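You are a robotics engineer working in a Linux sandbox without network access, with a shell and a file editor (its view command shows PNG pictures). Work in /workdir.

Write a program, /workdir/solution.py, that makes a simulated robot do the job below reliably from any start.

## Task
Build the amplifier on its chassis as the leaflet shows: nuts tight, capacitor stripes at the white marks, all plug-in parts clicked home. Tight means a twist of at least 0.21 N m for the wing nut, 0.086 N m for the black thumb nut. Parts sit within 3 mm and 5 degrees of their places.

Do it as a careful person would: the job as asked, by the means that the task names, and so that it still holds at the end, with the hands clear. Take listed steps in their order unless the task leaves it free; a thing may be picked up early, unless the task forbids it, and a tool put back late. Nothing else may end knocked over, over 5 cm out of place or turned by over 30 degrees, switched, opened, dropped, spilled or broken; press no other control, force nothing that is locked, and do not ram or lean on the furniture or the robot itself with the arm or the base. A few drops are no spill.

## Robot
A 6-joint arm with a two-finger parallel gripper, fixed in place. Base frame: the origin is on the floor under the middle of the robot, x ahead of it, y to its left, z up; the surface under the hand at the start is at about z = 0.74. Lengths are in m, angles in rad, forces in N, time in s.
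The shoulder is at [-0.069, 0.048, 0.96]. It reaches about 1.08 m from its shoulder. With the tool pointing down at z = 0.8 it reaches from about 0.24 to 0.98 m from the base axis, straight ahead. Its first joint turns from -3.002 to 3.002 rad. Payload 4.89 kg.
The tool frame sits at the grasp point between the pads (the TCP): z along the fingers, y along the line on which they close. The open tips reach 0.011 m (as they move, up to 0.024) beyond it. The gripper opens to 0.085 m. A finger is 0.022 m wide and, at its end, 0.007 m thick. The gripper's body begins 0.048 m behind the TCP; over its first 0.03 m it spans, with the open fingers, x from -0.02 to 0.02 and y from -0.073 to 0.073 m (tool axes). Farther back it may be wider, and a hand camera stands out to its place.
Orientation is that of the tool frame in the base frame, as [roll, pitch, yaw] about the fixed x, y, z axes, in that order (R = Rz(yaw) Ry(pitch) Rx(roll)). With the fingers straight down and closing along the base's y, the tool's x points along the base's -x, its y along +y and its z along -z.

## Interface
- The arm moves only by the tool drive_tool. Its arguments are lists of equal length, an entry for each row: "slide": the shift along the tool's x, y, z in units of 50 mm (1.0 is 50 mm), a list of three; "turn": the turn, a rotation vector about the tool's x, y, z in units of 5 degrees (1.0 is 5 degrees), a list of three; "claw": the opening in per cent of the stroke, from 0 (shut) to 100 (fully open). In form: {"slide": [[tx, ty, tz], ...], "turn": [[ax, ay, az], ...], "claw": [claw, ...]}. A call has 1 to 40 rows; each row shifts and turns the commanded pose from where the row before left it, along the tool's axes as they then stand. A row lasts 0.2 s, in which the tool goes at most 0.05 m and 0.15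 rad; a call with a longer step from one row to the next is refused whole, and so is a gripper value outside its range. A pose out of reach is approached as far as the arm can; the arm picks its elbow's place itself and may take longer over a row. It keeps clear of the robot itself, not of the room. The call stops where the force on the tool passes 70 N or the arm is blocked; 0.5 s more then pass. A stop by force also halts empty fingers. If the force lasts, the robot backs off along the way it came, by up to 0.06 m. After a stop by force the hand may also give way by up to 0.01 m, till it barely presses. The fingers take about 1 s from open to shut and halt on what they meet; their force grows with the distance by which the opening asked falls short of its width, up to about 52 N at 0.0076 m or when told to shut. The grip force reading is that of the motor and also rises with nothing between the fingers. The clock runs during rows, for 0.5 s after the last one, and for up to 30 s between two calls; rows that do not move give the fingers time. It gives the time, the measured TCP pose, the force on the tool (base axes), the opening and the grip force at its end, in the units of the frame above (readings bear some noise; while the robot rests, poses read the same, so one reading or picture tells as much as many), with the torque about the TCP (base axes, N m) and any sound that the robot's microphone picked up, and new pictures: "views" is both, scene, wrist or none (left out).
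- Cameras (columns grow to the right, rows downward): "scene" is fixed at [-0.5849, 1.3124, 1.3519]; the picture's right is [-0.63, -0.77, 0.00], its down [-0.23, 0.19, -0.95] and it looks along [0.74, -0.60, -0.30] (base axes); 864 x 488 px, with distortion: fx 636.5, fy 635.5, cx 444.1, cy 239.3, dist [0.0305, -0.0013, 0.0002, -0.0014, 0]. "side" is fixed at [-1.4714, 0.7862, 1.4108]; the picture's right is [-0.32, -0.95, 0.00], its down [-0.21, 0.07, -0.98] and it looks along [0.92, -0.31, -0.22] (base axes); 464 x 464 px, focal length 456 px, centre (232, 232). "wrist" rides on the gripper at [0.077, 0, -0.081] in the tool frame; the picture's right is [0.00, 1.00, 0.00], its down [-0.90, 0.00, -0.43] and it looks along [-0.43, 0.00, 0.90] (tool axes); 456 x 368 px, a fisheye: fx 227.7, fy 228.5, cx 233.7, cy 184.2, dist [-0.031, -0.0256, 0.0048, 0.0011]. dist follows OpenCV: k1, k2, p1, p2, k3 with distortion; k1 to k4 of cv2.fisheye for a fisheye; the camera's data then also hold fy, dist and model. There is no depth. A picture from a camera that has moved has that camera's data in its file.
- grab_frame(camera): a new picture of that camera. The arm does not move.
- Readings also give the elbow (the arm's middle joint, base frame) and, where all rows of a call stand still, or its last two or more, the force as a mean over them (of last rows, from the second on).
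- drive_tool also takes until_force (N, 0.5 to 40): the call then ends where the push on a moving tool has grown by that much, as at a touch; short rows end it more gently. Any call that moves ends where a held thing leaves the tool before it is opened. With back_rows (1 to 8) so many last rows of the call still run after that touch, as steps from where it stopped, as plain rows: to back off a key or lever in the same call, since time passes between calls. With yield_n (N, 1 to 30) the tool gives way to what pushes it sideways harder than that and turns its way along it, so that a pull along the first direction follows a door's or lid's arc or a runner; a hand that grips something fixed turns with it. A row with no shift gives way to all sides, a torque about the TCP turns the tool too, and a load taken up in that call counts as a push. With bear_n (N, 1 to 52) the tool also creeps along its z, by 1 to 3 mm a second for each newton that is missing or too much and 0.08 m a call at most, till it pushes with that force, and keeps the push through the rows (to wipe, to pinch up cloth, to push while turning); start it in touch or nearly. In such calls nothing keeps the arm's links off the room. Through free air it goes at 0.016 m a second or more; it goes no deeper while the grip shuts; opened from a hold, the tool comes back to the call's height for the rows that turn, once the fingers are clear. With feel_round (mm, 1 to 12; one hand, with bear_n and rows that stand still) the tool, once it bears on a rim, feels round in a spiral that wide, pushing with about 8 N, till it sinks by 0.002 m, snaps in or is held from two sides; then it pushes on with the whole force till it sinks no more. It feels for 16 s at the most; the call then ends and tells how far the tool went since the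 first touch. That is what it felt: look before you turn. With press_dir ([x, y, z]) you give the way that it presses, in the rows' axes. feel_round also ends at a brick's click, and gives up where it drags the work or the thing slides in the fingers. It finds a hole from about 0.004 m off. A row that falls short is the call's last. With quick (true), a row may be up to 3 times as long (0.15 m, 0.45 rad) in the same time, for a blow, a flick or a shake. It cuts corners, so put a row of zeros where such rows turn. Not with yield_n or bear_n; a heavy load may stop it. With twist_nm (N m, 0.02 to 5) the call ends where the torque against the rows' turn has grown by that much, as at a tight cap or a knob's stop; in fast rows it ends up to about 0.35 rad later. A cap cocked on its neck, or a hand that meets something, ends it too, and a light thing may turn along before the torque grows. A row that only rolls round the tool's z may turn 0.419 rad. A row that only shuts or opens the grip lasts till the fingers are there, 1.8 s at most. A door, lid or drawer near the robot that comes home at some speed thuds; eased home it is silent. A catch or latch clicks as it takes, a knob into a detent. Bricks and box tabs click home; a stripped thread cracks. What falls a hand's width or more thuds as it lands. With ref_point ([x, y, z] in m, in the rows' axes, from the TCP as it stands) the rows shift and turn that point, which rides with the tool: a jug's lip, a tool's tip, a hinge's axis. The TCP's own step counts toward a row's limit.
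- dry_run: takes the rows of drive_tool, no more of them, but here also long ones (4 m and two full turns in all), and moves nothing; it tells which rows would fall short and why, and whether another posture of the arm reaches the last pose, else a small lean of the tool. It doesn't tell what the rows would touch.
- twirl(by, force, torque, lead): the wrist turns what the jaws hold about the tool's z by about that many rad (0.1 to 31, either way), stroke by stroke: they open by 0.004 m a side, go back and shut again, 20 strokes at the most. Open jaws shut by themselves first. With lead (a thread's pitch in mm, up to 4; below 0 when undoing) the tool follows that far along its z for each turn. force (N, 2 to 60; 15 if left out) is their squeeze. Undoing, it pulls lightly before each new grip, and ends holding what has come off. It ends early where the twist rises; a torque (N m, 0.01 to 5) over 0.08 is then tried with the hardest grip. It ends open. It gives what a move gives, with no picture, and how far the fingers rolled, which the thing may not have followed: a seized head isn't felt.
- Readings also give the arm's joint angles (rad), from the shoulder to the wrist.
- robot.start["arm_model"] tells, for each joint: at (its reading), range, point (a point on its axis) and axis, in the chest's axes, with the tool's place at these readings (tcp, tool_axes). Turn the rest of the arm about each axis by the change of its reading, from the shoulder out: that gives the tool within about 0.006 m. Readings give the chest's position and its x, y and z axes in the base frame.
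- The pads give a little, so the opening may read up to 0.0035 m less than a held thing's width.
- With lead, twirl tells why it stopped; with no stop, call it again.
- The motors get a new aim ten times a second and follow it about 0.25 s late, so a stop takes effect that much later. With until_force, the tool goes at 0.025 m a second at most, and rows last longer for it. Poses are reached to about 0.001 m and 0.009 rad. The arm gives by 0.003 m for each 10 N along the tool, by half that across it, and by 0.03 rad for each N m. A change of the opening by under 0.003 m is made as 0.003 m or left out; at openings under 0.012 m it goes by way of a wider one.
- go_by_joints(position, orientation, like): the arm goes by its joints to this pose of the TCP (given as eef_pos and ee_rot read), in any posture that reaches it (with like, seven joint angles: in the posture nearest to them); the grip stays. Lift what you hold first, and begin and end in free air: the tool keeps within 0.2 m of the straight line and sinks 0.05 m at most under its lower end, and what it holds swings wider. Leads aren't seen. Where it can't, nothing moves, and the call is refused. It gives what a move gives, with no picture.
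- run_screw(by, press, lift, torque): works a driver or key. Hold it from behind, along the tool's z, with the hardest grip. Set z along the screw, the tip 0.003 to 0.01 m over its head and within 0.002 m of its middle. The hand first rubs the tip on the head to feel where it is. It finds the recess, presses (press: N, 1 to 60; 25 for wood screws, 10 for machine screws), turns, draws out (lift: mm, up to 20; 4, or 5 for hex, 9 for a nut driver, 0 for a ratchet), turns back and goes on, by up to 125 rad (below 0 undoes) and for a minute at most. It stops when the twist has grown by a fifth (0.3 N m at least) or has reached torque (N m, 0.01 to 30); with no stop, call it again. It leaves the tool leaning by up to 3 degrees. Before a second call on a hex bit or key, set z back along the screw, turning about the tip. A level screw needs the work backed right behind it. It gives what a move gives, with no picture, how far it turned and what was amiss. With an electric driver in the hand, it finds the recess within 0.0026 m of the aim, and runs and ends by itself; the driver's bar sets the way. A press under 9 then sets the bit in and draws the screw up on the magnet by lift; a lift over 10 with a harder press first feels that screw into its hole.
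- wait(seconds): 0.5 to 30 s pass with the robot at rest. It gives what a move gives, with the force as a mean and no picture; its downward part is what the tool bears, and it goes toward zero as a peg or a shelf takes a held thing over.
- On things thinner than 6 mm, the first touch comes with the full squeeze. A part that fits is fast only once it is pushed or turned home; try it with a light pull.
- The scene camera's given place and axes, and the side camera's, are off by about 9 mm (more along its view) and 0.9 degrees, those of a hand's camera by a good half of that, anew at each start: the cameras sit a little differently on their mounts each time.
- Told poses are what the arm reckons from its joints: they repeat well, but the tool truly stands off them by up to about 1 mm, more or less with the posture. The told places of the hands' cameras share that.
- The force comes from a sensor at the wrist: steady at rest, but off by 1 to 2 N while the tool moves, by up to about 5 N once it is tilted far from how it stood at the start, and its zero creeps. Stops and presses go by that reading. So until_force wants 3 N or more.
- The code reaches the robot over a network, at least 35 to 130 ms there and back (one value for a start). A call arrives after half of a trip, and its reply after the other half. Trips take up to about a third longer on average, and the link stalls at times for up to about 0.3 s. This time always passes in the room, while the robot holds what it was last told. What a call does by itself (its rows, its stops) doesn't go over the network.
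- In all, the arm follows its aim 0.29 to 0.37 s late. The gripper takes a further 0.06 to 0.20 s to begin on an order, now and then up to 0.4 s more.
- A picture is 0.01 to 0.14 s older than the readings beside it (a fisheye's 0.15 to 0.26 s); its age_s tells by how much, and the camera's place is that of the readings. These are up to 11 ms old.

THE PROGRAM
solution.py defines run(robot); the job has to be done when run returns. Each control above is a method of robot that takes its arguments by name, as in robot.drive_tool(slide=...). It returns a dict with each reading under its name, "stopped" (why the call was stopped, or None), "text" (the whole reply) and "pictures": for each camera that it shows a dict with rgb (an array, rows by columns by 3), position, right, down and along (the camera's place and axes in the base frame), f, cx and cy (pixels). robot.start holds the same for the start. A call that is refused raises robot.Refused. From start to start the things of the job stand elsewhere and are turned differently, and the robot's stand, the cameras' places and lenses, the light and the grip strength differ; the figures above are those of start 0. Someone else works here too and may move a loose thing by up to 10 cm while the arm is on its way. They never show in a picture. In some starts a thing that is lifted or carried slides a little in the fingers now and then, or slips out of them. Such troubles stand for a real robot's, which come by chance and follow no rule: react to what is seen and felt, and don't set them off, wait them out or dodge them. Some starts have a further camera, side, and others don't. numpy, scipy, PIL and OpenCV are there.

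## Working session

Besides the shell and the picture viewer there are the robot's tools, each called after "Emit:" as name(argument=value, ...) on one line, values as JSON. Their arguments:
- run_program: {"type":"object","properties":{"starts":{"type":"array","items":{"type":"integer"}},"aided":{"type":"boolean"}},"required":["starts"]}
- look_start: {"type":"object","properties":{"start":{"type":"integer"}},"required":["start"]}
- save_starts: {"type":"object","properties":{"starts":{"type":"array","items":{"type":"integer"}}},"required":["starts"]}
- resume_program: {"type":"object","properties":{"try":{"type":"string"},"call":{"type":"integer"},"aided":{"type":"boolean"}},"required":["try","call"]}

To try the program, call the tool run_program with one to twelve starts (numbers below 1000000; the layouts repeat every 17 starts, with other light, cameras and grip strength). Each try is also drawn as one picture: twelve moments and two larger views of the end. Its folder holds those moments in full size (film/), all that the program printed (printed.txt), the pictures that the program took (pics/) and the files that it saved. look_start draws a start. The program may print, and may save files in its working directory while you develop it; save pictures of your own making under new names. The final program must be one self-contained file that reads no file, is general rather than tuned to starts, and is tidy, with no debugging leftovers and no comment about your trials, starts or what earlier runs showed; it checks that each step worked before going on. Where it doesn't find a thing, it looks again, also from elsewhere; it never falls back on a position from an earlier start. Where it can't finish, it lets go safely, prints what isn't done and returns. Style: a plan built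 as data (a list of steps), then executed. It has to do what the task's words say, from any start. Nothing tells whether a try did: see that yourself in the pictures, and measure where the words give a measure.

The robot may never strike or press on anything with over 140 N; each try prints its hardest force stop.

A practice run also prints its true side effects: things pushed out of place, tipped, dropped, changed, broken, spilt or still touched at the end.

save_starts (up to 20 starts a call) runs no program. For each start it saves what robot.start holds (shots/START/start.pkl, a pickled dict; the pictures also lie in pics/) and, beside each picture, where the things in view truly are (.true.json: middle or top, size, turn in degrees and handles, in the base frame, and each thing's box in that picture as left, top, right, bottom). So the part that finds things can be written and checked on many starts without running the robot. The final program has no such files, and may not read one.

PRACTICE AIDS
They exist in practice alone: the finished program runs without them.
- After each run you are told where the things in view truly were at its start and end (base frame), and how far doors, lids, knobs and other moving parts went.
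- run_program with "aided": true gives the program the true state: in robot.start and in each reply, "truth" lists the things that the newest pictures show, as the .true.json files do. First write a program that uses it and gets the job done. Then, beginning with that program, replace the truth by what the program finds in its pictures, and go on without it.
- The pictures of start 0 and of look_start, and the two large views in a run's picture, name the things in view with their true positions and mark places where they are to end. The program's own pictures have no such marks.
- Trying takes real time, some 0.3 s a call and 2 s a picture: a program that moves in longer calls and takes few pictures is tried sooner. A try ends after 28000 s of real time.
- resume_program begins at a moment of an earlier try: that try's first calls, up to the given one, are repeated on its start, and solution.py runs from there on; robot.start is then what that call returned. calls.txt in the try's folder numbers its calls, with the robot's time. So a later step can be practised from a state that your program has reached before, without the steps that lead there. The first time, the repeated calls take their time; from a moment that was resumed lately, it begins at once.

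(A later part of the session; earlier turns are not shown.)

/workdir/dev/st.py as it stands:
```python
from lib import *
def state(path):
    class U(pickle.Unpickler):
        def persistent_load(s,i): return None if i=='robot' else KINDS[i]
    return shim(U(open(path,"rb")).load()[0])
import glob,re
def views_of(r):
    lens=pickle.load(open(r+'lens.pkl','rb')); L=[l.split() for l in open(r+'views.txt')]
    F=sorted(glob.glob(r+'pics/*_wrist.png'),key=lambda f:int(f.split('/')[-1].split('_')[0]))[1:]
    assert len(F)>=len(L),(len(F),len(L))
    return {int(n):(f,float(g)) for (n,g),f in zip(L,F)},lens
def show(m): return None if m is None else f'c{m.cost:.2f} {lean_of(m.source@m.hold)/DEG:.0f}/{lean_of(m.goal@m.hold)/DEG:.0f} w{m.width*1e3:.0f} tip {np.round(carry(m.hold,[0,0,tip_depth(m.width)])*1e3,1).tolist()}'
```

Emit:
run_program(starts=[106,107,108,109,110,111,112,113,114,115,116,117], aided=false)

```text
start 106: the program ran to its end; ended at 2508 s after 1408 calls; force stops 0; side effects: none; picture: runs/058_start106/film.png
truly, at the start (base frame, m): rubber pad middle [0.274, 0.678, 0.762], turned -25.0 degrees; ring transformer middle [0.203, 0.608, 0.755], turned 113.0 degrees; clamp disc middle [0.31, 0.756, 0.762], turned -25.0 degrees; green main board middle [0.956, 0.499, 0.753], turned 10.0 degrees; wing nut middle [0.284, 0.834, 0.746], turned 4.0 degrees; black thumb nut middle [0.096, 0.652, 0.748], turned -140.0 degrees; black thumb nut middle [0.144, 0.723, 0.748], turned 135.0 degrees; yellow fuse cover middle [0.888, 0.202, 0.749], turned -19.0 degrees; blue relay middle [0.32, 0.623, 0.746], turned -147.0 degrees; striped capacitor middle [0.816, 0.33, 0.76], turned 8.0 degrees; striped capacitor middle [0.767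, 0.293, 0.76], turned -80.0 degrees; red amplifier card middle [0.384, 0.494, 0.747], turned 174.0 degrees; red amplifier card middle [0.701, 0.317, 0.75], turned 42.0 degrees; blue control board middle [0.741, 0.391, 0.755], turned -35.0 degrees; grey ribbed knob middle [0.431, 0.219, 0.748], turned 91.0 degrees; grey ribbed knob middle [0.551, 0.252, 0.748], turned -53.0 degrees
truly, at the end (base frame, m): rubber pad middle [0.439, 0.607, 0.75], turned 5.0 degrees; ring transformer middle [0.438, 0.606, 0.767], turned 98.0 degrees; clamp disc middle [0.438, 0.607, 0.784], turned -40.0 degrees; green main board middle [0.555, 0.49, 0.773], turned -45.0 degrees; wing nut middle [0.439, 0.606, 0.794], turned -92.0 degrees; black thumb nut middle [0.531, 0.601, 0.772], turned 166.0 degrees; black thumb nut middle [0.58, 0.379, 0.772], turned -95.0 degrees; yellow fuse cover middle [0.487, 0.516, 0.772], turned -45.0 degrees; blue relay middle [0.528, 0.557, 0.776], turned -45.0 degrees; striped capacitor middle [0.573, 0.529, 0.782], turned -45.0 degrees; striped capacitor middle [0.516, 0.473, 0.783], turned -45.0 degrees; red amplifier card middle [0.627, 0.461, 0.784], turned -45.0 degrees; red amplifier card middle [0.6, 0.488, 0.784], turned -45.0 degrees; blue control board middle [0.564, 0.434, 0.778], turned -45.0 degrees; grey ribbed knob middle [0.55, 0.448, 0.792], turned 71.0 degrees; grey ribbed knob middle [0.567, 0.43, 0.792], turned -83.0 degrees
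Done: rubber pad on the bolt.
Done: ring transformer on the pad.
Done: clamp disc on the transformer.
Done: wing nut.
Done: main board on the studs.
Done: back thumb nut.
Done: front thumb nut.
Done: back fuse.
Done: front fuse.
Done: relay.
Done: fuse cover.
Done: back capacitor.
Done: front capacitor.
Done: left amplifier card.
Setback: the arm stopped: stopped in row 4: the held thing left the tool; the commanded pose is now the measured one.
Done: right amplifier card.
Done: control board.
Done: left grey knob.
Done: middle grey knob.
Done: orange knob.
The amplifier is built.

start 107: the program ran to its end; ended at 2696 s after 1410 calls; force stops 0; side effects: none; picture: runs/058_start107/film.png
truly, at the start (base frame, m): rubber pad middle [0.268, 0.56, 0.762], turned -41.0 degrees; ring transformer middle [0.177, 0.472, 0.755], turned -150.0 degrees; clamp disc middle [0.325, 0.625, 0.762], turned -41.0 degrees; green main board middle [0.901, 0.312, 0.753], turned 123.0 degrees; wing nut middle [0.545, 0.545, 0.746], turned 64.0 degrees; black thumb nut middle [0.09, 0.598, 0.748], turned -25.0 degrees; black thumb nut middle [0.211, 0.421, 0.748], turned -135.0 degrees; yellow fuse cover middle [0.721, -0.078, 0.749], turned 110.0 degrees; blue relay middle [0.42, 0.632, 0.746], turned 101.0 degrees; striped capacitor middle [0.709, 0.118, 0.752], turned 43.0 degrees; striped capacitor middle [0.838, 0.134, 0.752], turned -49.0 degrees; red amplifier card middle [0.84, -0.038, 0.747], turned -73.0 degrees; red amplifier card middle [0.728, 0.034, 0.747], turned 87.0 degrees; blue control board middle [0.445, 0.186, 0.755], turned -40.0 degrees; grey ribbed knob middle [0.561, 0.115, 0.748], turned 44.0 degrees; grey ribbed knob middle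 [0.468, 0.096, 0.748], turned -168.0 degrees
truly, at the end (base frame, m): rubber pad middle [0.437, 0.464, 0.75], turned -104.0 degrees; ring transformer middle [0.438, 0.465, 0.767], turned -165.0 degrees; clamp disc middle [0.437, 0.465, 0.784], turned -58.0 degrees; green main board middle [0.554, 0.348, 0.773], turned -45.0 degrees; wing nut middle [0.437, 0.465, 0.794], turned -87.0 degrees; black thumb nut middle [0.579, 0.237, 0.772], turned -85.0 degrees; black thumb nut middle [0.529, 0.459, 0.772], turned 154.0 degrees; yellow fuse cover middle [0.486, 0.373, 0.772], turned 45.0 degrees; blue relay middle [0.527, 0.414, 0.776], turned -45.0 degrees; striped capacitor middle [0.572, 0.387, 0.782], turned -45.0 degrees; striped capacitor middle [0.515, 0.33, 0.782], turned -46.0 degrees; red amplifier card middle [0.599, 0.345, 0.785], turned -45.0 degrees; red amplifier card middle [0.626, 0.318, 0.784], turned -45.0 degrees; blue control board middle [0.563, 0.291, 0.778], turned -45.0 degrees; grey ribbed knob middle [0.566, 0.288, 0.792], turned 29.0 degrees; grey ribbed knob middle [0.549, 0.305, 0.792], turned -168.0 degrees
Done: rubber pad on the bolt.
Done: ring transformer on the pad.
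Done: clamp disc on the transformer.
Done: wing nut.
Done: main board on the studs.
Done: back thumb nut.
Done: front thumb nut.
Done: back fuse.
Done: front fuse.
Done: relay.
Done: fuse cover.
Done: back capacitor.
Done: front capacitor.
Done: left amplifier card.
Done: right amplifier card.
Done: control board.
Done: left grey knob.
Done: middle grey knob.
Done: orange knob.
The amplifier is built.

start 108: the program ran to its end; ended at 2705 s after 1531 calls; force stops 0; side effects: none; picture: runs/058_start108/film.png
truly, at the start (base frame, m): rubber pad middle [0.283, 0.55, 0.762], turned -43.0 degrees; ring transformer middle [0.347, 0.223, 0.755], turned -62.0 degrees; clamp disc middle [0.342, 0.613, 0.762], turned -43.0 degrees; green main board middle [0.953, 0.202, 0.753], turned 36.0 degrees; wing nut middle [0.438, 0.542, 0.746], turned 54.0 degrees; black thumb nut middle [0.275, 0.432, 0.748], turned 148.0 degrees; black thumb nut middle [0.26, 0.63, 0.748], turned -56.0 degrees; white ceramic fuse middle [0.817, -0.05, 0.753], turned -64.0 degrees; yellow fuse cover middle [1.049, 0.034, 0.749], turned 12.0 degrees; blue relay middle [0.294, 0.365, 0.746], turned 59.0 degrees; striped capacitor middle [0.733, -0.091, 0.752], turned -112.0 degrees; striped capacitor middle [0.74, 0.06, 0.752], turned 67.0 degrees; red amplifier card middle [0.651, 0.027, 0.747], turned 54.0 degrees; red amplifier card middle [0.83, 0.062, 0.747], turned 73.0 degrees; blue control board middle [0.722, 0.202, 0.755], turned 128.0 degrees; grey ribbed knob middle [0.522, 0.102, 0.748], turned 146.0 degrees
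truly, at the end (base frame, m): rubber pad middle [0.474, 0.428, 0.75], turned -102.0 degrees; ring transformer middle [0.473, 0.429, 0.767], turned -32.0 degrees; clamp disc middle [0.473, 0.43, 0.784], turned -73.0 degrees; green main board middle [0.59, 0.313, 0.773], turned -45.0 degrees; wing nut middle [0.473, 0.429, 0.794], turned -98.0 degrees; black thumb nut middle [0.565, 0.423, 0.772], turned -132.0 degrees; black thumb nut middle [0.615, 0.202, 0.772], turned 91.0 degrees; yellow fuse cover middle [0.522, 0.338, 0.772], turned -45.0 degrees; blue relay middle [0.563, 0.379, 0.776], turned -45.0 degrees; striped capacitor middle [0.551, 0.295, 0.782], turned -45.0 degrees; striped capacitor middle [0.607, 0.352, 0.782], turned -47.0 degrees; red amplifier card middle [0.634, 0.31, 0.784], turned -45.0 degrees; red amplifier card middle [0.661, 0.283, 0.784], turned -45.0 degrees; blue control board middle [0.598, 0.256, 0.778], turned -45.0 degrees; grey ribbed knob middle [0.584, 0.27, 0.792], turned 147.0 degrees; grey ribbed knob middle [0.602, 0.253, 0.792], turned 116.0 degrees
Done: rubber pad on the bolt.
Done: ring transformer on the pad.
Done: clamp disc on the transformer.
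Done: wing nut.
Done: main board on the studs.
Done: back thumb nut.
Done: front thumb nut.
Done: back fuse.
Done: front fuse.
Done: relay.
Done: fuse cover.
Done: back capacitor.
Done: front capacitor.
Done: left amplifier card.
Done: right amplifier card.
Done: control board.
Done: left grey knob.
Done: middle grey knob.
Done: orange knob.
The amplifier is built.

start 109: the program ran to its end; ended at 2581 s after 1431 calls; force stops 0; side effects: none; picture: runs/058_start109/film.png
truly, at the start (base frame, m): rubber pad middle [0.198, 0.728, 0.762], turned -49.0 degrees; ring transformer middle [0.23, 0.638, 0.755], turned 131.0 degrees; clamp disc middle [0.263, 0.784, 0.762], turned -49.0 degrees; green main board middle [0.832, 0.457, 0.753], turned -106.0 degrees; wing nut middle [0.372, 0.769, 0.746], turned -34.0 degrees; black thumb nut middle [0.126, 0.504, 0.748], turned -163.0 degrees; black thumb nut middle [0.101, 0.739, 0.748], turned 63.0 degrees; yellow fuse cover middle [0.894, 0.154, 0.749], turned 165.0 degrees; blue relay middle [0.319, 0.728, 0.746], turned -157.0 degrees; striped capacitor middle [0.746, 0.212, 0.752], turned 111.0 degrees; striped capacitor middle [0.69, 0.296, 0.752], turned 28.0 degrees; red amplifier card middle [0.444, 0.344, 0.747], turned -153.0 degrees; red amplifier card middle [0.378, 0.393, 0.747], turned -62.0 degrees; blue control board middle [0.497, 0.167, 0.755], turned -170.0 degrees; grey ribbed knob middle [0.399, 0.252, 0.748], turned 157.0 degrees; grey ribbed knob middle [0.64, 0.415, 0.748], turned -166.0 degrees
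truly, at the end (base frame, m): rubber pad middle [0.367, 0.607, 0.75], turned -36.0 degrees; ring transformer middle [0.367, 0.606, 0.767], turned 117.0 degrees; clamp disc middle [0.367, 0.606, 0.784], turned -63.0 degrees; green main board middle [0.484, 0.49, 0.773], turned -45.0 degrees; wing nut middle [0.367, 0.606, 0.794], turned -106.0 degrees; black thumb nut middle [0.459, 0.601, 0.772], turned -11.0 degrees; black thumb nut middle [0.51, 0.379, 0.772], turned 73.0 degrees; yellow fuse cover middle [0.416, 0.515, 0.772], turned 45.0 degrees; blue relay middle [0.457, 0.556, 0.776], turned -45.0 degrees; striped capacitor middle [0.445, 0.472, 0.782], turned -45.0 degrees; striped capacitor middle [0.502, 0.529, 0.782], turned -45.0 degrees; red amplifier card middle [0.529, 0.488, 0.784], turned -45.0 degrees; red amplifier card middle [0.556, 0.461, 0.784], turned -45.0 degrees; blue control board middle [0.493, 0.433, 0.778], turned -45.0 degrees; grey ribbed knob middle [0.479, 0.448, 0.792], turned 143.0 degrees; grey ribbed knob middle [0.497, 0.43, 0.792], turned 147.0 degrees
Done: rubber pad on the bolt.
Done: ring transformer on the pad.
Done: clamp disc on the transformer.
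Done: wing nut.
Done: main board on the studs.
Done: back thumb nut.
Done: front thumb nut.
Done: back fuse.
Done: front fuse.
Done: relay.
Done: fuse cover.
Done: back capacitor.
Done: front capacitor.
Done: left amplifier card.
Done: right amplifier card.
Done: control board.
Done: left grey knob.
Done: middle grey knob.
Done: orange knob.
The amplifier is built.

start 110: the program ran to its end; ended at 2986 s after 1532 calls; force stops 0; side effects: none; picture: runs/058_start110/film.png
truly, at the start (base frame, m): rubber pad middle [0.313, 0.695, 0.762], turned -38.0 degrees; ring transformer middle [0.1, 0.587, 0.755], turned -149.0 degrees; clamp disc middle [0.366, 0.763, 0.762], turned -38.0 degrees; green main board middle [0.908, 0.396, 0.753], turned 29.0 degrees; wing nut middle [0.448, 0.712, 0.746], turned -170.0 degrees; black thumb nut middle [0.29, 0.569, 0.748], turned -86.0 degrees; black thumb nut middle [0.179, 0.646, 0.748], turned 42.0 degrees; white ceramic fuse middle [0.605, 0.132, 0.753], turned -76.0 degrees; white ceramic fuse middle [0.636, 0.139, 0.753], turned -76.0 degrees; yellow fuse cover middle [0.796, 0.129, 0.749], turned -62.0 degrees; blue relay middle [0.137, 0.706, 0.746], turned -141.0 degrees; striped capacitor middle [0.705, 0.199, 0.752], turned -68.0 degrees; striped capacitor middle [0.781, 0.286, 0.752], turned -112.0 degrees; red amplifier card middle [0.467, 0.348, 0.747], turned 28.0 degrees; red amplifier card middle [0.681, 0.24, 0.753], turned -30.0 degrees; blue control board middle [0.719, 0.443, 0.755], turned -46.0 degrees
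truly, at the end (base frame, m): rubber pad middle [0.403, 0.57, 0.75], turned -11.0 degrees; ring transformer middle [0.404, 0.571, 0.767], turned -179.0 degrees; clamp disc middle [0.404, 0.571, 0.784], turned -55.0 degrees; green main board middle [0.52, 0.453, 0.773], turned -45.0 degrees; wing nut middle [0.404, 0.57, 0.794], turned -87.0 degrees; black thumb nut middle [0.495, 0.565, 0.772], turned 31.0 degrees; black thumb nut middle [0.545, 0.343, 0.772], turned -71.0 degrees; yellow fuse cover middle [0.453, 0.479, 0.772], turned -135.0 degrees; blue relay middle [0.494, 0.52, 0.776], turned 135.0 degrees; striped capacitor middle [0.538, 0.492, 0.782], turned -44.0 degrees; striped capacitor middle [0.482, 0.436, 0.782], turned -44.0 degrees; red amplifier card middle [0.565, 0.451, 0.785], turned -45.0 degrees; red amplifier card middle [0.593, 0.424, 0.784], turned -46.0 degrees; blue control board middle [0.529, 0.397, 0.778], turned -45.0 degrees; grey ribbed knob middle [0.532, 0.393, 0.792], turned -141.0 degrees; grey ribbed knob middle [0.515, 0.411, 0.792], turned 1.0 degrees
Done: rubber pad on the bolt.
Done: ring transformer on the pad.
Done: clamp disc on the transformer.
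Done: wing nut.
Done: main board on the studs.
Done: back thumb nut.
Done: front thumb nut.
Done: back fuse.
Done: front fuse.
Done: relay.
Done: fuse cover.
Done: back capacitor.
Done: front capacitor.
Done: left amplifier card.
Done: right amplifier card.
Done: control board.
Done: left grey knob.
Done: middle grey knob.
Done: orange knob.
The amplifier is built.

start 111: the program ran to its end; ended at 3671 s after 1772 calls; force stops 0; side effects: none; picture: runs/058_start111/film.png
truly, at the start (base frame, m): rubber pad middle [0.267, 0.622, 0.762], turned -41.0 degrees; ring transformer middle [0.368, 0.606, 0.755], turned -39.0 degrees; clamp disc middle [0.323, 0.688, 0.762], turned -41.0 degrees; green main board middle [0.858, 0.402, 0.753], turned 60.0 degrees; wing nut middle [0.424, 0.708, 0.746], turned 61.0 degrees; black thumb nut middle [0.167, 0.438, 0.748], turned -31.0 degrees; black thumb nut middle [0.235, 0.739, 0.748], turned -93.0 degrees; yellow fuse cover middle [0.475, 0.105, 0.749], turned 75.0 degrees; blue relay middle [0.127, 0.511, 0.746], turned -4.0 degrees; striped capacitor middle [0.768, 0.085, 0.752], turned 55.0 degrees; striped capacitor middle [0.754, 0.267, 0.752], turned -124.0 degrees; red amplifier card middle [0.963, 0.263, 0.747], turned -57.0 degrees; red amplifier card middle [0.528, 0.206, 0.747], turned 63.0 degrees; blue control board middle [0.437, 0.26, 0.755], turned -161.0 degrees; grey ribbed knob middle [0.725, 0.127, 0.748], turned -52.0 degrees; grey ribbed knob middle [0.819, -0.004, 0.748], turned 176.0 degrees
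truly, at the end (base frame, m): rubber pad middle [0.44, 0.535, 0.75], turned -102.0 degrees; ring transformer middle [0.439, 0.535, 0.767], turned -35.0 degrees; clamp disc middle [0.44, 0.536, 0.784], turned -60.0 degrees; green main board middle [0.556, 0.418, 0.773], turned -45.0 degrees; wing nut middle [0.439, 0.535, 0.794], turned -102.0 degrees; black thumb nut middle [0.531, 0.53, 0.772], turned -81.0 degrees; black thumb nut middle [0.581, 0.308, 0.772], turned -63.0 degrees; yellow fuse cover middle [0.488, 0.444, 0.772], turned 45.0 degrees; blue relay middle [0.529, 0.485, 0.776], turned -45.0 degrees; striped capacitor middle [0.517, 0.401, 0.782], turned -45.0 degrees; striped capacitor middle [0.574, 0.457, 0.782], turned -45.0 degrees; red amplifier card middle [0.601, 0.416, 0.784], turned -45.0 degrees; red amplifier card middle [0.628, 0.389, 0.785], turned -45.0 degrees; blue control board middle [0.565, 0.362, 0.778], turned -45.0 degrees; grey ribbed knob middle [0.551, 0.376, 0.792], turned -52.0 degrees; grey ribbed knob middle [0.568, 0.358, 0.792], turned -174.0 degrees
Done: rubber pad on the bolt.
Done: ring transformer on the pad.
Done: clamp disc on the transformer.
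Done: wing nut.
Done: main board on the studs.
Done: back thumb nut.
Setback: the arm stopped: stopped in row 12: the held thing left the tool; the commanded pose is now the measured one.
Done: front thumb nut.
Done: back fuse.
Done: front fuse.
Done: relay.
Done: fuse cover.
Done: back capacitor.
Done: front capacitor.
Done: left amplifier card.
Done: right amplifier card.
Done: control board.
Done: left grey knob.
Done: middle grey knob.
Done: orange knob.
The amplifier is built.

start 112: the program ran to its end; ended at 2685 s after 1419 calls; force stops 0; side effects: none; picture: runs/058_start112/film.png
truly, at the start (base frame, m): rubber pad middle [0.111, 0.675, 0.762], turned -41.0 degrees; ring transformer middle [0.252, 0.64, 0.755], turned -37.0 degrees; clamp disc middle [0.168, 0.739, 0.762], turned -41.0 degrees; green main board middle [0.836, 0.477, 0.753], turned -37.0 degrees; wing nut middle [0.449, 0.685, 0.746], turned -109.0 degrees; black thumb nut middle [0.229, 0.507, 0.748], turned -153.0 degrees; black thumb nut middle [-0.009, 0.621, 0.748], turned 144.0 degrees; white ceramic fuse middle [0.739, 0.264, 0.753], turned -38.0 degrees; white ceramic fuse middle [0.759, 0.289, 0.753], turned -38.0 degrees; yellow fuse cover middle [0.804, 0.228, 0.749], turned -153.0 degrees; blue relay middle [0.131, 0.87, 0.746], turned -165.0 degrees; striped capacitor middle [0.713, 0.182, 0.752], turned 77.0 degrees; striped capacitor middle [0.651, 0.435, 0.752], turned 32.0 degrees; red amplifier card middle [0.503, 0.201, 0.747], turned -33.0 degrees; red amplifier card middle [0.463, 0.253, 0.747], turned 83.0 degrees; blue control board middle [0.616, 0.362, 0.755], turned 92.0 degrees
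truly, at the end (base frame, m): rubber pad middle [0.333, 0.571, 0.75], turned -26.0 degrees; ring transformer middle [0.332, 0.571, 0.767], turned -52.0 degrees; clamp disc middle [0.332, 0.571, 0.784], turned -72.0 degrees; green main board middle [0.449, 0.455, 0.773], turned -45.0 degrees; wing nut middle [0.333, 0.571, 0.794], turned 84.0 degrees; black thumb nut middle [0.425, 0.565, 0.772], turned 147.0 degrees; black thumb nut middle [0.474, 0.343, 0.772], turned -39.0 degrees; yellow fuse cover middle [0.381, 0.48, 0.772], turned 135.0 degrees; blue relay middle [0.422, 0.521, 0.776], turned 135.0 degrees; striped capacitor middle [0.467, 0.494, 0.782], turned -45.0 degrees; striped capacitor middle [0.41, 0.437, 0.782], turned -46.0 degrees; red amplifier card middle [0.521, 0.425, 0.785], turned -45.0 degrees; red amplifier card middle [0.494, 0.452, 0.784], turned -45.0 degrees; blue control board middle [0.458, 0.398, 0.778], turned -45.0 degrees; grey ribbed knob middle [0.461, 0.395, 0.792], turned -48.0 degrees; grey ribbed knob middle [0.444, 0.412, 0.792], turned -127.0 degrees
Done: rubber pad on the bolt.
Done: ring transformer on the pad.
Done: clamp disc on the transformer.
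Done: wing nut.
Done: main board on the studs.
Done: back thumb nut.
Done: front thumb nut.
Done: back fuse.
Done: front fuse.
Done: relay.
Done: fuse cover.
Done: back capacitor.
Done: front capacitor.
Done: left amplifier card.
Done: right amplifier card.
Done: control board.
Done: left grey knob.
Done: middle grey knob.
Done: orange knob.
The amplifier is built.

start 113: the program ran to its end; ended at 2793 s after 1529 calls; force stops 0; side effects: none; picture: runs/058_start113/film.png
truly, at the start (base frame, m): rubber pad middle [0.23, 0.688, 0.762], turned -33.0 degrees; ring transformer middle [0.35, 0.393, 0.755], turned -19.0 degrees; clamp disc middle [0.277, 0.76, 0.762], turned -33.0 degrees; green main board middle [0.885, 0.45, 0.753], turned 165.0 degrees; wing nut middle [0.299, 0.626, 0.748], turned -40.0 degrees; black thumb nut middle [0.106, 0.68, 0.748], turned 133.0 degrees; black thumb nut middle [0.199, 0.796, 0.748], turned -76.0 degrees; yellow fuse cover middle [0.768, 0.024, 0.749], turned -132.0 degrees; blue relay middle [0.228, 0.584, 0.746], turned 36.0 degrees; striped capacitor middle [0.673, 0.021, 0.752], turned -141.0 degrees; striped capacitor middle [0.752, 0.264, 0.752], turned 137.0 degrees; red amplifier card middle [0.865, 0.136, 0.747], turned -42.0 degrees; red amplifier card middle [0.806, 0.259, 0.747], turned 0.0 degrees; blue control board middle [0.437, 0.18, 0.755], turned 98.0 degrees; grey ribbed knob middle [0.911, 0.245, 0.748], turned -138.0 degrees; grey ribbed knob middle [0.629, 0.046, 0.748], turned 157.0 degrees
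truly, at the end (base frame, m): rubber pad middle [0.405, 0.571, 0.75], turned -5.0 degrees; ring transformer middle [0.405, 0.571, 0.767], turned -19.0 degrees; clamp disc middle [0.404, 0.572, 0.784], turned -49.0 degrees; green main board middle [0.521, 0.454, 0.773], turned -45.0 degrees; wing nut middle [0.404, 0.571, 0.794], turned -106.0 degrees; black thumb nut middle [0.546, 0.343, 0.772], turned -131.0 degrees; black thumb nut middle [0.496, 0.565, 0.772], turned 148.0 degrees; yellow fuse cover middle [0.454, 0.48, 0.772], turned -135.0 degrees; blue relay middle [0.495, 0.521, 0.776], turned -45.0 degrees; striped capacitor middle [0.483, 0.437, 0.782], turned -44.0 degrees; striped capacitor middle [0.539, 0.493, 0.783], turned -45.0 degrees; red amplifier card middle [0.566, 0.452, 0.784], turned -45.0 degrees; red amplifier card middle [0.593, 0.425, 0.784], turned -45.0 degrees; blue control board middle [0.53, 0.398, 0.778], turned -45.0 degrees; grey ribbed knob middle [0.533, 0.394, 0.792], turned -153.0 degrees; grey ribbed knob middle [0.516, 0.412, 0.792], turned 172.0 degrees
Done: rubber pad on the bolt.
Done: ring transformer on the pad.
Done: clamp disc on the transformer.
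Done: wing nut.
Done: main board on the studs.
Done: back thumb nut.
Done: front thumb nut.
Done: back fuse.
Done: front fuse.
Done: relay.
Done: fuse cover.
Done: back capacitor.
Done: front capacitor.
Setback: the amplifier card has slid in the fingers.
Done: left amplifier card.
Done: right amplifier card.
Done: control board.
Done: left grey knob.
Done: middle grey knob.
Done: orange knob.
The amplifier is built.

start 114: the program ran to its end; ended at 2731 s after 1471 calls; force stops 0; side effects: none; picture: runs/058_start114/film.png
truly, at the start (base frame, m): rubber pad middle [0.112, 0.638, 0.762], turned -59.0 degrees; ring transformer middle [0.263, 0.284, 0.755], turned 4.0 degrees; clamp disc middle [0.185, 0.683, 0.762], turned -59.0 degrees; green main board middle [0.795, 0.31, 0.753], turned -138.0 degrees; wing nut middle [0.406, 0.635, 0.746], turned 20.0 degrees; black thumb nut middle [0.211, 0.613, 0.748], turned 51.0 degrees; black thumb nut middle [0.268, 0.642, 0.748], turned -63.0 degrees; yellow fuse cover middle [0.733, 0.069, 0.749], turned -32.0 degrees; blue relay middle [0.262, 0.744, 0.746], turned -146.0 degrees; striped capacitor middle [0.518, 0.077, 0.752], turned -62.0 degrees; striped capacitor middle [0.596, 0.1, 0.752], turned 71.0 degrees; red amplifier card middle [0.249, 0.4, 0.747], turned 43.0 degrees; red amplifier card middle [0.681, 0.222, 0.747], turned 6.0 degrees; blue control board middle [0.657, 0.347, 0.755], turned -137.0 degrees; grey ribbed knob middle [0.758, 0.127, 0.748], turned 78.0 degrees; grey ribbed knob middle [0.719, 0.146, 0.748], turned 66.0 degrees
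truly, at the end (base frame, m): rubber pad middle [0.332, 0.499, 0.75], turned -45.0 degrees; ring transformer middle [0.332, 0.5, 0.767], turned 19.0 degrees; clamp disc middle [0.333, 0.5, 0.784], turned -74.0 degrees; green main board middle [0.45, 0.383, 0.773], turned -45.0 degrees; wing nut middle [0.333, 0.5, 0.794], turned -86.0 degrees; black thumb nut middle [0.425, 0.494, 0.772], turned -26.0 degrees; black thumb nut middle [0.474, 0.272, 0.772], turned 72.0 degrees; yellow fuse cover middle [0.382, 0.408, 0.772], turned -46.0 degrees; blue relay middle [0.422, 0.449, 0.776], turned -45.0 degrees; striped capacitor middle [0.467, 0.422, 0.782], turned -45.0 degrees; striped capacitor middle [0.411, 0.365, 0.782], turned -45.0 degrees; red amplifier card middle [0.495, 0.38, 0.784], turned -45.0 degrees; red amplifier card middle [0.523, 0.352, 0.784], turned -45.0 degrees; blue control board middle [0.458, 0.326, 0.778], turned -45.0 degrees; grey ribbed knob middle [0.444, 0.34, 0.792], turned 77.0 degrees; grey ribbed knob middle [0.462, 0.323, 0.792], turned 51.0 degrees
Done: rubber pad on the bolt.
Done: ring transformer on the pad.
Done: clamp disc on the transformer.
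Done: wing nut.
Done: main board on the studs.
Done: back thumb nut.
Done: front thumb nut.
Done: back fuse.
Done: front fuse.
Done: relay.
Done: fuse cover.
Done: back capacitor.
Done: front capacitor.
Done: left amplifier card.
Done: right amplifier card.
Done: control board.
Done: left grey knob.
Done: middle grey knob.
Done: orange knob.
The amplifier is built.

start 115: the program ran to its end; ended at 453 s after 110 calls; force stops 0; side effects: none; picture: runs/058_start115/film.png
truly, at the start (base frame, m): rubber pad middle [0.204, 0.677, 0.762], turned -48.0 degrees; ring transformer middle [0.37, 0.784, 0.755], turned -68.0 degrees; clamp disc middle [0.268, 0.735, 0.762], turned -48.0 degrees; green main board middle [0.925, 0.377, 0.753], turned -133.0 degrees; wing nut middle [0.31, 0.68, 0.746], turned 130.0 degrees; black thumb nut middle [0.136, 0.485, 0.748], turned -146.0 degrees; black thumb nut middle [0.122, 0.63, 0.75], turned -35.0 degrees; yellow fuse cover middle [0.727, 0.334, 0.749], turned -148.0 degrees; blue relay middle [0.184, 0.595, 0.746], turned 36.0 degrees; striped capacitor middle [0.614, 0.167, 0.752], turned -55.0 degrees; striped capacitor middle [0.552, 0.234, 0.752], turned 17.0 degrees; red amplifier card middle [0.817, 0.125, 0.747], turned -159.0 degrees; red amplifier card middle [0.73, 0.06, 0.747], turned -50.0 degrees; blue control board middle [0.43, 0.186, 0.755], turned -47.0 degrees; grey ribbed knob middle [0.673, 0.271, 0.748], turned -99.0 degrees; grey ribbed knob middle [0.701, 0.413, 0.748], turned 28.0 degrees
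truly, at the end (base frame, m): rubber pad middle [0.204, 0.677, 0.762], turned -48.0 degrees; ring transformer middle [0.37, 0.784, 0.755], turned -68.0 degrees; clamp disc middle [0.268, 0.735, 0.762], turned -48.0 degrees; green main board middle [0.925, 0.377, 0.753], turned -133.0 degrees; wing nut middle [0.31, 0.68, 0.746], turned 130.0 degrees; black thumb nut middle [0.136, 0.485, 0.748], turned -146.0 degrees; black thumb nut middle [0.122, 0.63, 0.75], turned -35.0 degrees; yellow fuse cover middle [0.727, 0.334, 0.749], turned -148.0 degrees; blue relay middle [0.184, 0.595, 0.746], turned 36.0 degrees; striped capacitor middle [0.614, 0.167, 0.752], turned -55.0 degrees; striped capacitor middle [0.552, 0.234, 0.752], turned 17.0 degrees; red amplifier card middle [0.817, 0.125, 0.747], turned -159.0 degrees; red amplifier card middle [0.73, 0.06, 0.747], turned -50.0 degrees; blue control board middle [0.43, 0.186, 0.755], turned -47.0 degrees; grey ribbed knob middle [0.673, 0.271, 0.748], turned -99.0 degrees; grey ribbed knob middle [0.701, 0.413, 0.748], turned 28.0 degrees
Setback: the chassis is not to be seen.
Setback: the chassis is not to be seen.
Not done: rubber pad on the bolt, ring transformer on the pad, clamp disc on the transformer, wing nut, main board on the studs, back thumb nut, front thumb nut, back fuse, front fuse, relay, fuse cover, back capacitor, front capacitor, left amplifier card, right amplifier card, control board, left grey knob, middle grey knob, orange knob.

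start 116: the program ran to its end; ended at 2541 s after 1326 calls; force stops 0; side effects: none; picture: runs/058_start116/film.png
truly, at the start (base frame, m): rubber pad middle [0.12, 0.582, 0.762], turned -44.0 degrees; ring transformer middle [0.29, 0.796, 0.755], turned -180.0 degrees; clamp disc middle [0.18, 0.645, 0.762], turned -44.0 degrees; green main board middle [0.818, 0.35, 0.753], turned -158.0 degrees; wing nut middle [0.163, 0.494, 0.746], turned 69.0 degrees; black thumb nut middle [0.068, 0.616, 0.748], turned -27.0 degrees; black thumb nut middle [0.197, 0.768, 0.75], turned -11.0 degrees; yellow fuse cover middle [0.717, 0.189, 0.749], turned 146.0 degrees; blue relay middle [0.237, 0.682, 0.746], turned -168.0 degrees; striped capacitor middle [0.61, 0.002, 0.752], turned 173.0 degrees; striped capacitor middle [0.56, 0.066, 0.752], turned 68.0 degrees; red amplifier card middle [0.289, 0.326, 0.747], turned -86.0 degrees; red amplifier card middle [0.543, 0.485, 0.747], turned -39.0 degrees; blue control board middle [0.329, 0.211, 0.755], turned 129.0 degrees; grey ribbed knob middle [0.555, -0.104, 0.748], turned 76.0 degrees; grey ribbed knob middle [0.446, 0.196, 0.748], turned 103.0 degrees
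truly, at the end (base frame, m): rubber pad middle [0.332, 0.5, 0.75], turned -14.0 degrees; ring transformer middle [0.332, 0.5, 0.767], turned 166.0 degrees; clamp disc middle [0.331, 0.5, 0.784], turned -59.0 degrees; green main board middle [0.448, 0.383, 0.773], turned -45.0 degrees; wing nut middle [0.332, 0.5, 0.794], turned -104.0 degrees; black thumb nut middle [0.424, 0.494, 0.772], turned -167.0 degrees; black thumb nut middle [0.473, 0.272, 0.772], turned -120.0 degrees; yellow fuse cover middle [0.38, 0.408, 0.772], turned 135.0 degrees; blue relay middle [0.421, 0.449, 0.776], turned -45.0 degrees; striped capacitor middle [0.465, 0.422, 0.783], turned -45.0 degrees; striped capacitor middle [0.409, 0.365, 0.782], turned -46.0 degrees; red amplifier card middle [0.519, 0.353, 0.784], turned -45.0 degrees; red amplifier card middle [0.493, 0.38, 0.786], turned -45.0 degrees; blue control board middle [0.456, 0.326, 0.778], turned -45.0 degrees; grey ribbed knob middle [0.442, 0.34, 0.792], turned 109.0 degrees; grey ribbed knob middle [0.46, 0.323, 0.792], turned 72.0 degrees
Done: rubber pad on the bolt.
Done: ring transformer on the pad.
Done: clamp disc on the transformer.
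Done: wing nut.
Done: main board on the studs.
Done: back thumb nut.
Done: front thumb nut.
Done: back fuse.
Done: front fuse.
Done: relay.
Done: fuse cover.
Done: back capacitor.
Done: front capacitor.
Done: left amplifier card.
Done: right amplifier card.
Done: control board.
Done: left grey knob.
Done: middle grey knob.
Done: orange knob.
The amplifier is built.

start 117: the program ran to its end; ended at 2742 s after 1419 calls; force stops 0; side effects: none; picture: runs/058_start117/film.png
truly, at the start (base frame, m): rubber pad middle [0.185, 0.609, 0.762], turned -41.0 degrees; ring transformer middle [0.261, 0.787, 0.755], turned 78.0 degrees; clamp disc middle [0.242, 0.673, 0.762], turned -41.0 degrees; green main board middle [0.862, 0.278, 0.753], turned 36.0 degrees; wing nut middle [0.413, 0.607, 0.746], turned 8.0 degrees; black thumb nut middle [0.13, 0.555, 0.748], turned -15.0 degrees; black thumb nut middle [0.157, 0.713, 0.748], turned -172.0 degrees; yellow fuse cover middle [0.686, 0.186, 0.749], turned -51.0 degrees; blue relay middle [0.059, 0.477, 0.746], turned 30.0 degrees; striped capacitor middle [0.38, 0.13, 0.752], turned 136.0 degrees; striped capacitor middle [0.588, 0.054, 0.752], turned 65.0 degrees; red amplifier card middle [0.597, 0.44, 0.747], turned -85.0 degrees; red amplifier card middle [0.723, 0.386, 0.747], turned -145.0 degrees; blue control board middle [0.535, 0.482, 0.755], turned 144.0 degrees; grey ribbed knob middle [0.5, 0.12, 0.748], turned 61.0 degrees; grey ribbed knob middle [0.612, 0.317, 0.748], turned -100.0 degrees
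truly, at the end (base frame, m): rubber pad middle [0.334, 0.5, 0.75], turned -14.0 degrees; ring transformer middle [0.333, 0.5, 0.767], turned 62.0 degrees; clamp disc middle [0.333, 0.501, 0.784], turned -60.0 degrees; green main board middle [0.45, 0.384, 0.773], turned -45.0 degrees; wing nut middle [0.333, 0.5, 0.794], turned 77.0 degrees; black thumb nut middle [0.425, 0.494, 0.772], turned -10.0 degrees; black thumb nut middle [0.474, 0.272, 0.772], turned -34.0 degrees; yellow fuse cover middle [0.382, 0.409, 0.772], turned -135.0 degrees; blue relay middle [0.423, 0.45, 0.776], turned -45.0 degrees; striped capacitor middle [0.467, 0.423, 0.782], turned -46.0 degrees; striped capacitor middle [0.411, 0.366, 0.782], turned -45.0 degrees; red amplifier card middle [0.522, 0.354, 0.784], turned -45.0 degrees; red amplifier card middle [0.495, 0.381, 0.784], turned -45.0 degrees; blue control board middle [0.458, 0.327, 0.778], turned -45.0 degrees; grey ribbed knob middle [0.444, 0.341, 0.792], turned 64.0 degrees; grey ribbed knob middle [0.462, 0.324, 0.792], turned -128.0 degrees
Done: rubber pad on the bolt.
Done: ring transformer on the pad.
Done: clamp disc on the transformer.
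Done: wing nut.
Done: main board on the studs.
Done: back thumb nut.
Done: front thumb nut.
Done: back fuse.
Done: front fuse.
Done: relay.
Done: fuse cover.
Done: back capacitor.
Done: front capacitor.
Done: left amplifier card.
Done: right amplifier card.
Done: control board.
Done: left grey knob.
Done: middle grey knob.
Done: orange knob.
The amplifier is built.
```

```bash
cd /workdir; ls runs/058_start115 runs/058_start115/pics | head -40; ls runs/058_start115/pics/*wrist.png | wc -l; cd dev; python - <<'EOF'
from st import *
F=sorted(glob.glob('/workdir/runs/058_start115/pics/*_wrist.png'),key=lambda f:int(f.split('/')[-1].split('_')[0]))
cv2.imwrite('/workdir/pics/c115.png',np.vstack([np.hstack([cv2.imread(f) for f in F[k:k+3]]) for k in (0,3)]))
EOF
```

```text
runs/058_start115:
calls.txt
film
film.png
pics
printed.txt
solution.py

runs/058_start115/pics:
000_scene.json
000_scene.png
000_side.json
000_side.png
000_wrist.json
000_wrist.png
003_wrist.json
003_wrist.png
006_wrist.json
006_wrist.png
009_wrist.json
009_wrist.png
012_wrist.json
012_wrist.png
014_wrist.json
014_wrist.png
018_wrist.json
018_wrist.png
023_wrist.json
023_wrist.png
029_wrist.json
029_wrist.png
035_wrist.json
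035_wrist.png
038_wrist.json
038_wrist.png
040_wrist.json
040_wrist.png
043_wrist.json
043_wrist.png
046_wrist.json
39
```

View /workdir/pics/c115.png

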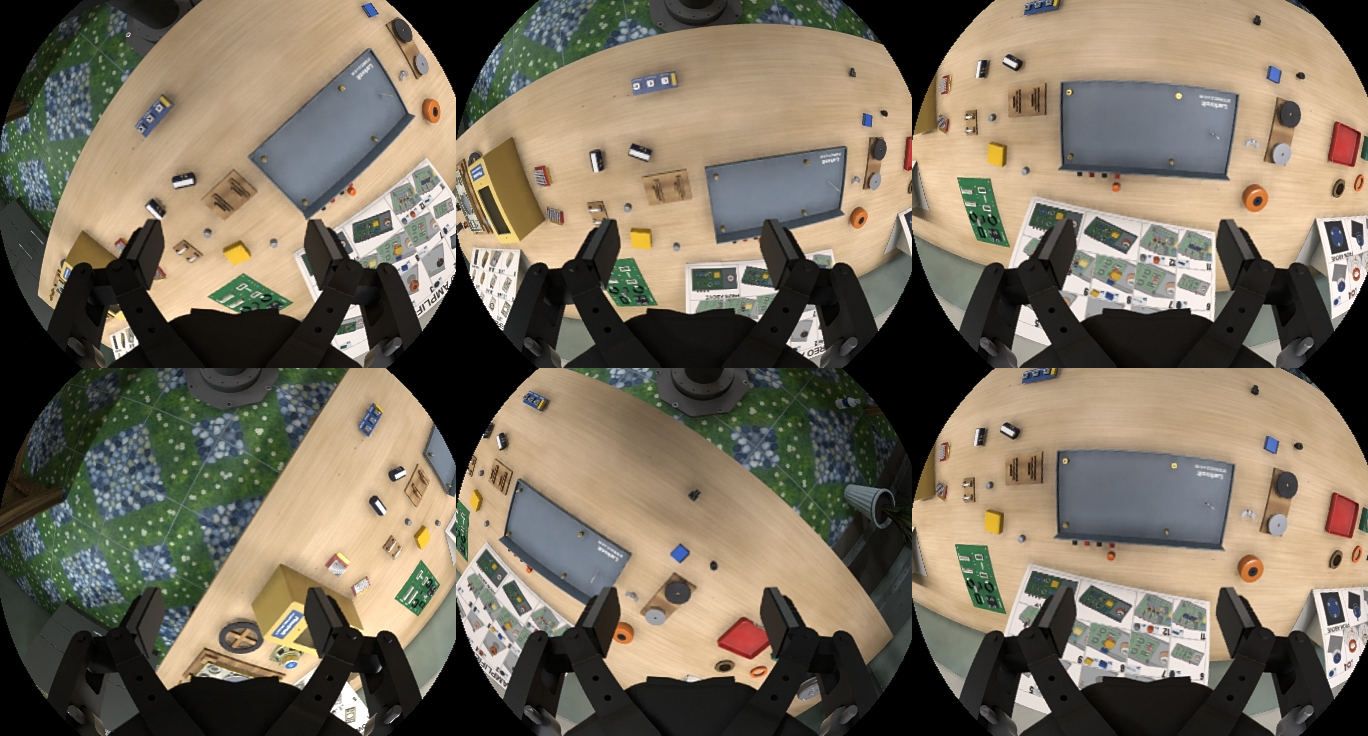

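```bash
cd /workdir; grep -n "def find_chassis" -A60 src/p75*.py; grep -n "def chassis_guess" -A60 src/p50*.py; grep -n "def fit_chassis" -A40 src/*.py | cut -d- -f3- | head -80
```

```text
63:    def find_chassis(self):
64-        """Looks round from high up, and returns a view from over the chassis."""
65-        for out, bearing in itertools.product((0.42, 0.62), (35, -15, 80, -60, 120, -105, 160, -150)):
66-            place = self.arm.kinematics.base + out * turn(bearing * DEG * Z)[:3, 0]
67-            tool = self.within_reach(camera_at(np.r_[place[:2], HIGH + 0.08], bearing * DEG))
68-            guess = None if tool is None else chassis_guess(self.pilot.look_from(tool))
69-            if guess is None:
70-                continue
71-            yaw = heading(place_of(guess))
72-            eye = place_of(guess) + carry(turn(yaw * Z), (-0.08, 0, 0.4))
73-            tool = self.within_reach(camera_at(eye, yaw))
74-            if tool is None:
75-                continue
76-            view = self.pilot.look_from(tool)
77-            guess = chassis_guess(view)
78-            if guess is not None:
79-                pose, score = fit_chassis(view, guess)
80-                if score > 0.1:
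81-                    self.chassis = Thing(CHASSIS, pose, fitted=True)
82-                    return view
83-        raise Setback('the chassis is not to be seen')
84-
85-    def survey(self, stations, height, yaw=0.0):
86-        """Views from those of some stations that the arm can get to."""
87-        frame, views = self.chassis.pose, []
88-        for x, y in stations:
89-            tool = self.within_reach(camera_at(carry(frame, (x, y, height)), heading(frame[:3, 1]) + yaw))
90-            if tool is not None and self.pilot.can_reach(tool):
91-                views.append(self.pilot.look_from(tool))
92-        return views
93-
94-    def record_assembly(self):
95-        if self.fall is None:
96-            self.records = self.survey(OVER_ASSEMBLY, 0.2)
97-
98-    def lose_track(self, thing):
99-        """Notes that a part may have moved or toppled where it was left."""
100-        thing.fell, self.fall = True, thing.middle
101-
102-    def revisit(self, earlier_views):
103-        views = []
104-        for earlier in earlier_views:
105-            if self.pilot.can_reach(earlier.tool):
106-                views.append(self.pilot.look_from(earlier.tool))
107-                views[-1].earlier = earlier
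108-        return views
109-
110-    def map_bench(self, views):
111-        relief = Relief(views, self.chassis.pose)
112-        leaflet = relief.leaflet()
113-        self.world.start_from(relief)
114-        self.world.add(self.chassis)
115-        if leaflet is not None:
116-            self.world.add(Thing(LEAFLET, leaflet))
117-
118-    def gauge_lens(self, overview):
119-        views, frame = [overview], self.chassis.pose
120-        for x, y, height, yaw, lean in GAUGING:
121-            for more in (0, 0.03, 0.06, 0.09):
122-                tool = camera_at(carry(frame, (x, y, height + more)), heading(frame[:3, 1]) + yaw, lean)
123-                if self.planner.view_posture(tool) is not None:
257:def chassis_guess(view):
258-    """Where a view shows a blue-grey oblong of the chassis's size with wood round it, or None."""
259-    cells = level_cells(shift(*view.eye[:2], BENCH_HEIGHT + 0.012), (-0.65, -0.65), (0.65, 0.65), 0.005)
260-    paints = paints_at(view, cells)
261-    score, cell, yaw = best_oblong(np.isin(paints, paint_numbers('chassis grey steel navy blue fins')),
262-                                   paints == BENCH, 0.005, (0.162, 0.082), np.arange(60) * 3 * DEG)
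263-    return shift(*cells[cell][:2], BENCH_HEIGHT) @ turn(yaw * Z) if score > 0.45 else None
264-
265-
266-def fit_chassis(view, guess):
267-    stages = ((4, 5), (3, 4), (2, 3))
268-    return max((fit_pose([view], CHASSIS.solids, guess @ turn(yaw * Z), (0.03, 0.03) + ON_LEVEL[2:],
269-                         (), stages) for yaw in (0, math.pi)), key=lambda fit: fit[1])
270-
271-
272-class Relief:
273-    """How high unknown things may stand on the bench: all space that no view shows to be empty."""
274-
275-    LOW, HIGH, PITCH = np.array([-0.85, -0.5]), np.array([0.9, 0.65]), 0.005
276-
277-    def __init__(self, views, frame):
278-        self.frame = frame
279-        self.cells = level_cells(frame, self.LOW, self.HIGH, self.PITCH)
280-        paints = np.array([paints_at(view, self.cells) for view in views])
281-        seen, bare = (paints != HAND).sum(0), (paints == BENCH).sum(0)
282-        self.bare = bare > 0.2 * seen
283-        wide = cv2.morphologyEx(np.uint8(self.bare), cv2.MORPH_OPEN, np.ones((9, 9)))
284-        self.bench = cv2.fillConvexPoly(0 * wide, cv2.convexHull(cv2.findNonZero(wide)), 1) > 0
285-        covered = np.uint8(self.bench & ~self.bare & (seen > 1))
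286-        standing = cv2.morphologyEx(covered, cv2.MORPH_OPEN, np.ones((3, 3))) > 0
287-        self.heights = np.zeros(standing.shape, np.float32)
288-        for height in np.arange(0.01, 0.31, 0.01):
289-            self.heights[standing] = height
290-            paints = np.array([paints_at(view, self.cells[standing] + height * Z) for view in views])
291-            standing[standing] = (paints == BENCH).sum(0) < np.clip((paints != HAND).sum(0) / 3, 1, 2)
292-        self.surveyed = self.heights.copy()
293-
294-    def leaflet(self):
295-        """The pose of the leaflet that stands behind the frame's origin, or None."""
296-        behind = np.abs(carry(inverse(self.frame), self.cells)[..., 0]) < 0.45
297-        score, cell, yaw = best_oblong((self.heights > 0) & behind, self.bare, self.PITCH,
298-                                       (0.212, 0.07), np.arange(-40, 41, 1.5) * DEG, open_back=True)
299-        pose = self.frame @ turn(yaw * Z)
300-        pose[:3, 3] = self.cells[cell]
301-        return pose @ shift(0, -0.07, 0) if score > 0.65 else None
302-
303-    def leave_out(self, models):
304-        """Forgets what stands where some (kind, pose) do, down to what they rest on."""
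305-        self.heights = self.surveyed.copy()
306-        for kind, pose in models:
307-            corners = np.int32(np.rint(self.index(carry(pose, kind.corners))))
308-            mask = cv2.fillConvexPoly(np.zeros(self.heights.shape, np.uint8), cv2.convexHull(corners), 1)
309-            near = cv2.dilate(mask, np.ones((5, 5))) > 0
310-            under = max(0, kind.lowest(pose) - self.frame[2, 3] - 0.003)
311-            self.heights[near] = np.minimum(self.heights[near], under)
312-
313-    def index(self, points):
314-        return (carry(inverse(self.frame), points)[..., :2] - self.LOW) / self.PITCH
315-
316-    def at(self, picture, points):
317-        cells = np.clip(np.rint(self.index(points)).astype(int), 0, np.array(picture.shape[::-1]) - 1)
src/p50_find.py:266:def fit_chassis(view, guess):
    stages = ((4, 5), (3, 4), (2, 3))
    return max((fit_pose([view], CHASSIS.solids, guess @ turn(yaw * Z), (0.03, 0.03) + ON_LEVEL[2:],
                         (), stages) for yaw in (0, math.pi)), key=lambda fit: fit[1])


class Relief:
    """How high unknown things may stand on the bench: all space that no view shows to be empty."""

    LOW, HIGH, PITCH = np.array([-0.85, -0.5]), np.array([0.9, 0.65]), 0.005

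    def __init__(self, views, frame):
        self.frame = frame
        self.cells = level_cells(frame, self.LOW, self.HIGH, self.PITCH)
        paints = np.array([paints_at(view, self.cells) for view in views])
        seen, bare = (paints != HAND).sum(0), (paints == BENCH).sum(0)
        self.bare = bare > 0.2 * seen
        wide = cv2.morphologyEx(np.uint8(self.bare), cv2.MORPH_OPEN, np.ones((9, 9)))
        self.bench = cv2.fillConvexPoly(0 * wide, cv2.convexHull(cv2.findNonZero(wide)), 1) > 0
        covered = np.uint8(self.bench & ~self.bare & (seen > 1))
        standing = cv2.morphologyEx(covered, cv2.MORPH_OPEN, np.ones((3, 3))) > 0
        self.heights = np.zeros(standing.shape, np.float32)
        for height in np.arange(0.01, 0.31, 0.01):
            self.heights[standing] = height
            paints = np.array([paints_at(view, self.cells[standing] + height * Z) for view in views])
            standing[standing] = (paints == BENCH).sum(0) < np.clip((paints != HAND).sum(0) / 3, 1, 2)
        self.surveyed = self.heights.copy()

    def leaflet(self):
        """The pose of the leaflet that stands behind the frame's origin, or None."""
        behind = np.abs(carry(inverse(self.frame), self.cells)[..., 0]) < 0.45
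        score, cell, yaw = best_oblong((self.heights > 0) & behind, self.bare, self.PITCH,
                                       (0.212, 0.07), np.arange(-40, 41, 1.5) * DEG, open_back=True)
        pose = self.frame @ turn(yaw * Z)
        pose[:3, 3] = self.cells[cell]
        return pose @ shift(0, -0.07, 0) if score > 0.65 else None

    def leave_out(self, models):
        """Forgets what stands where some (kind, pose) do, down to what they rest on."""
        self.heights = self.surveyed.copy()
        for kind, pose in models:
```

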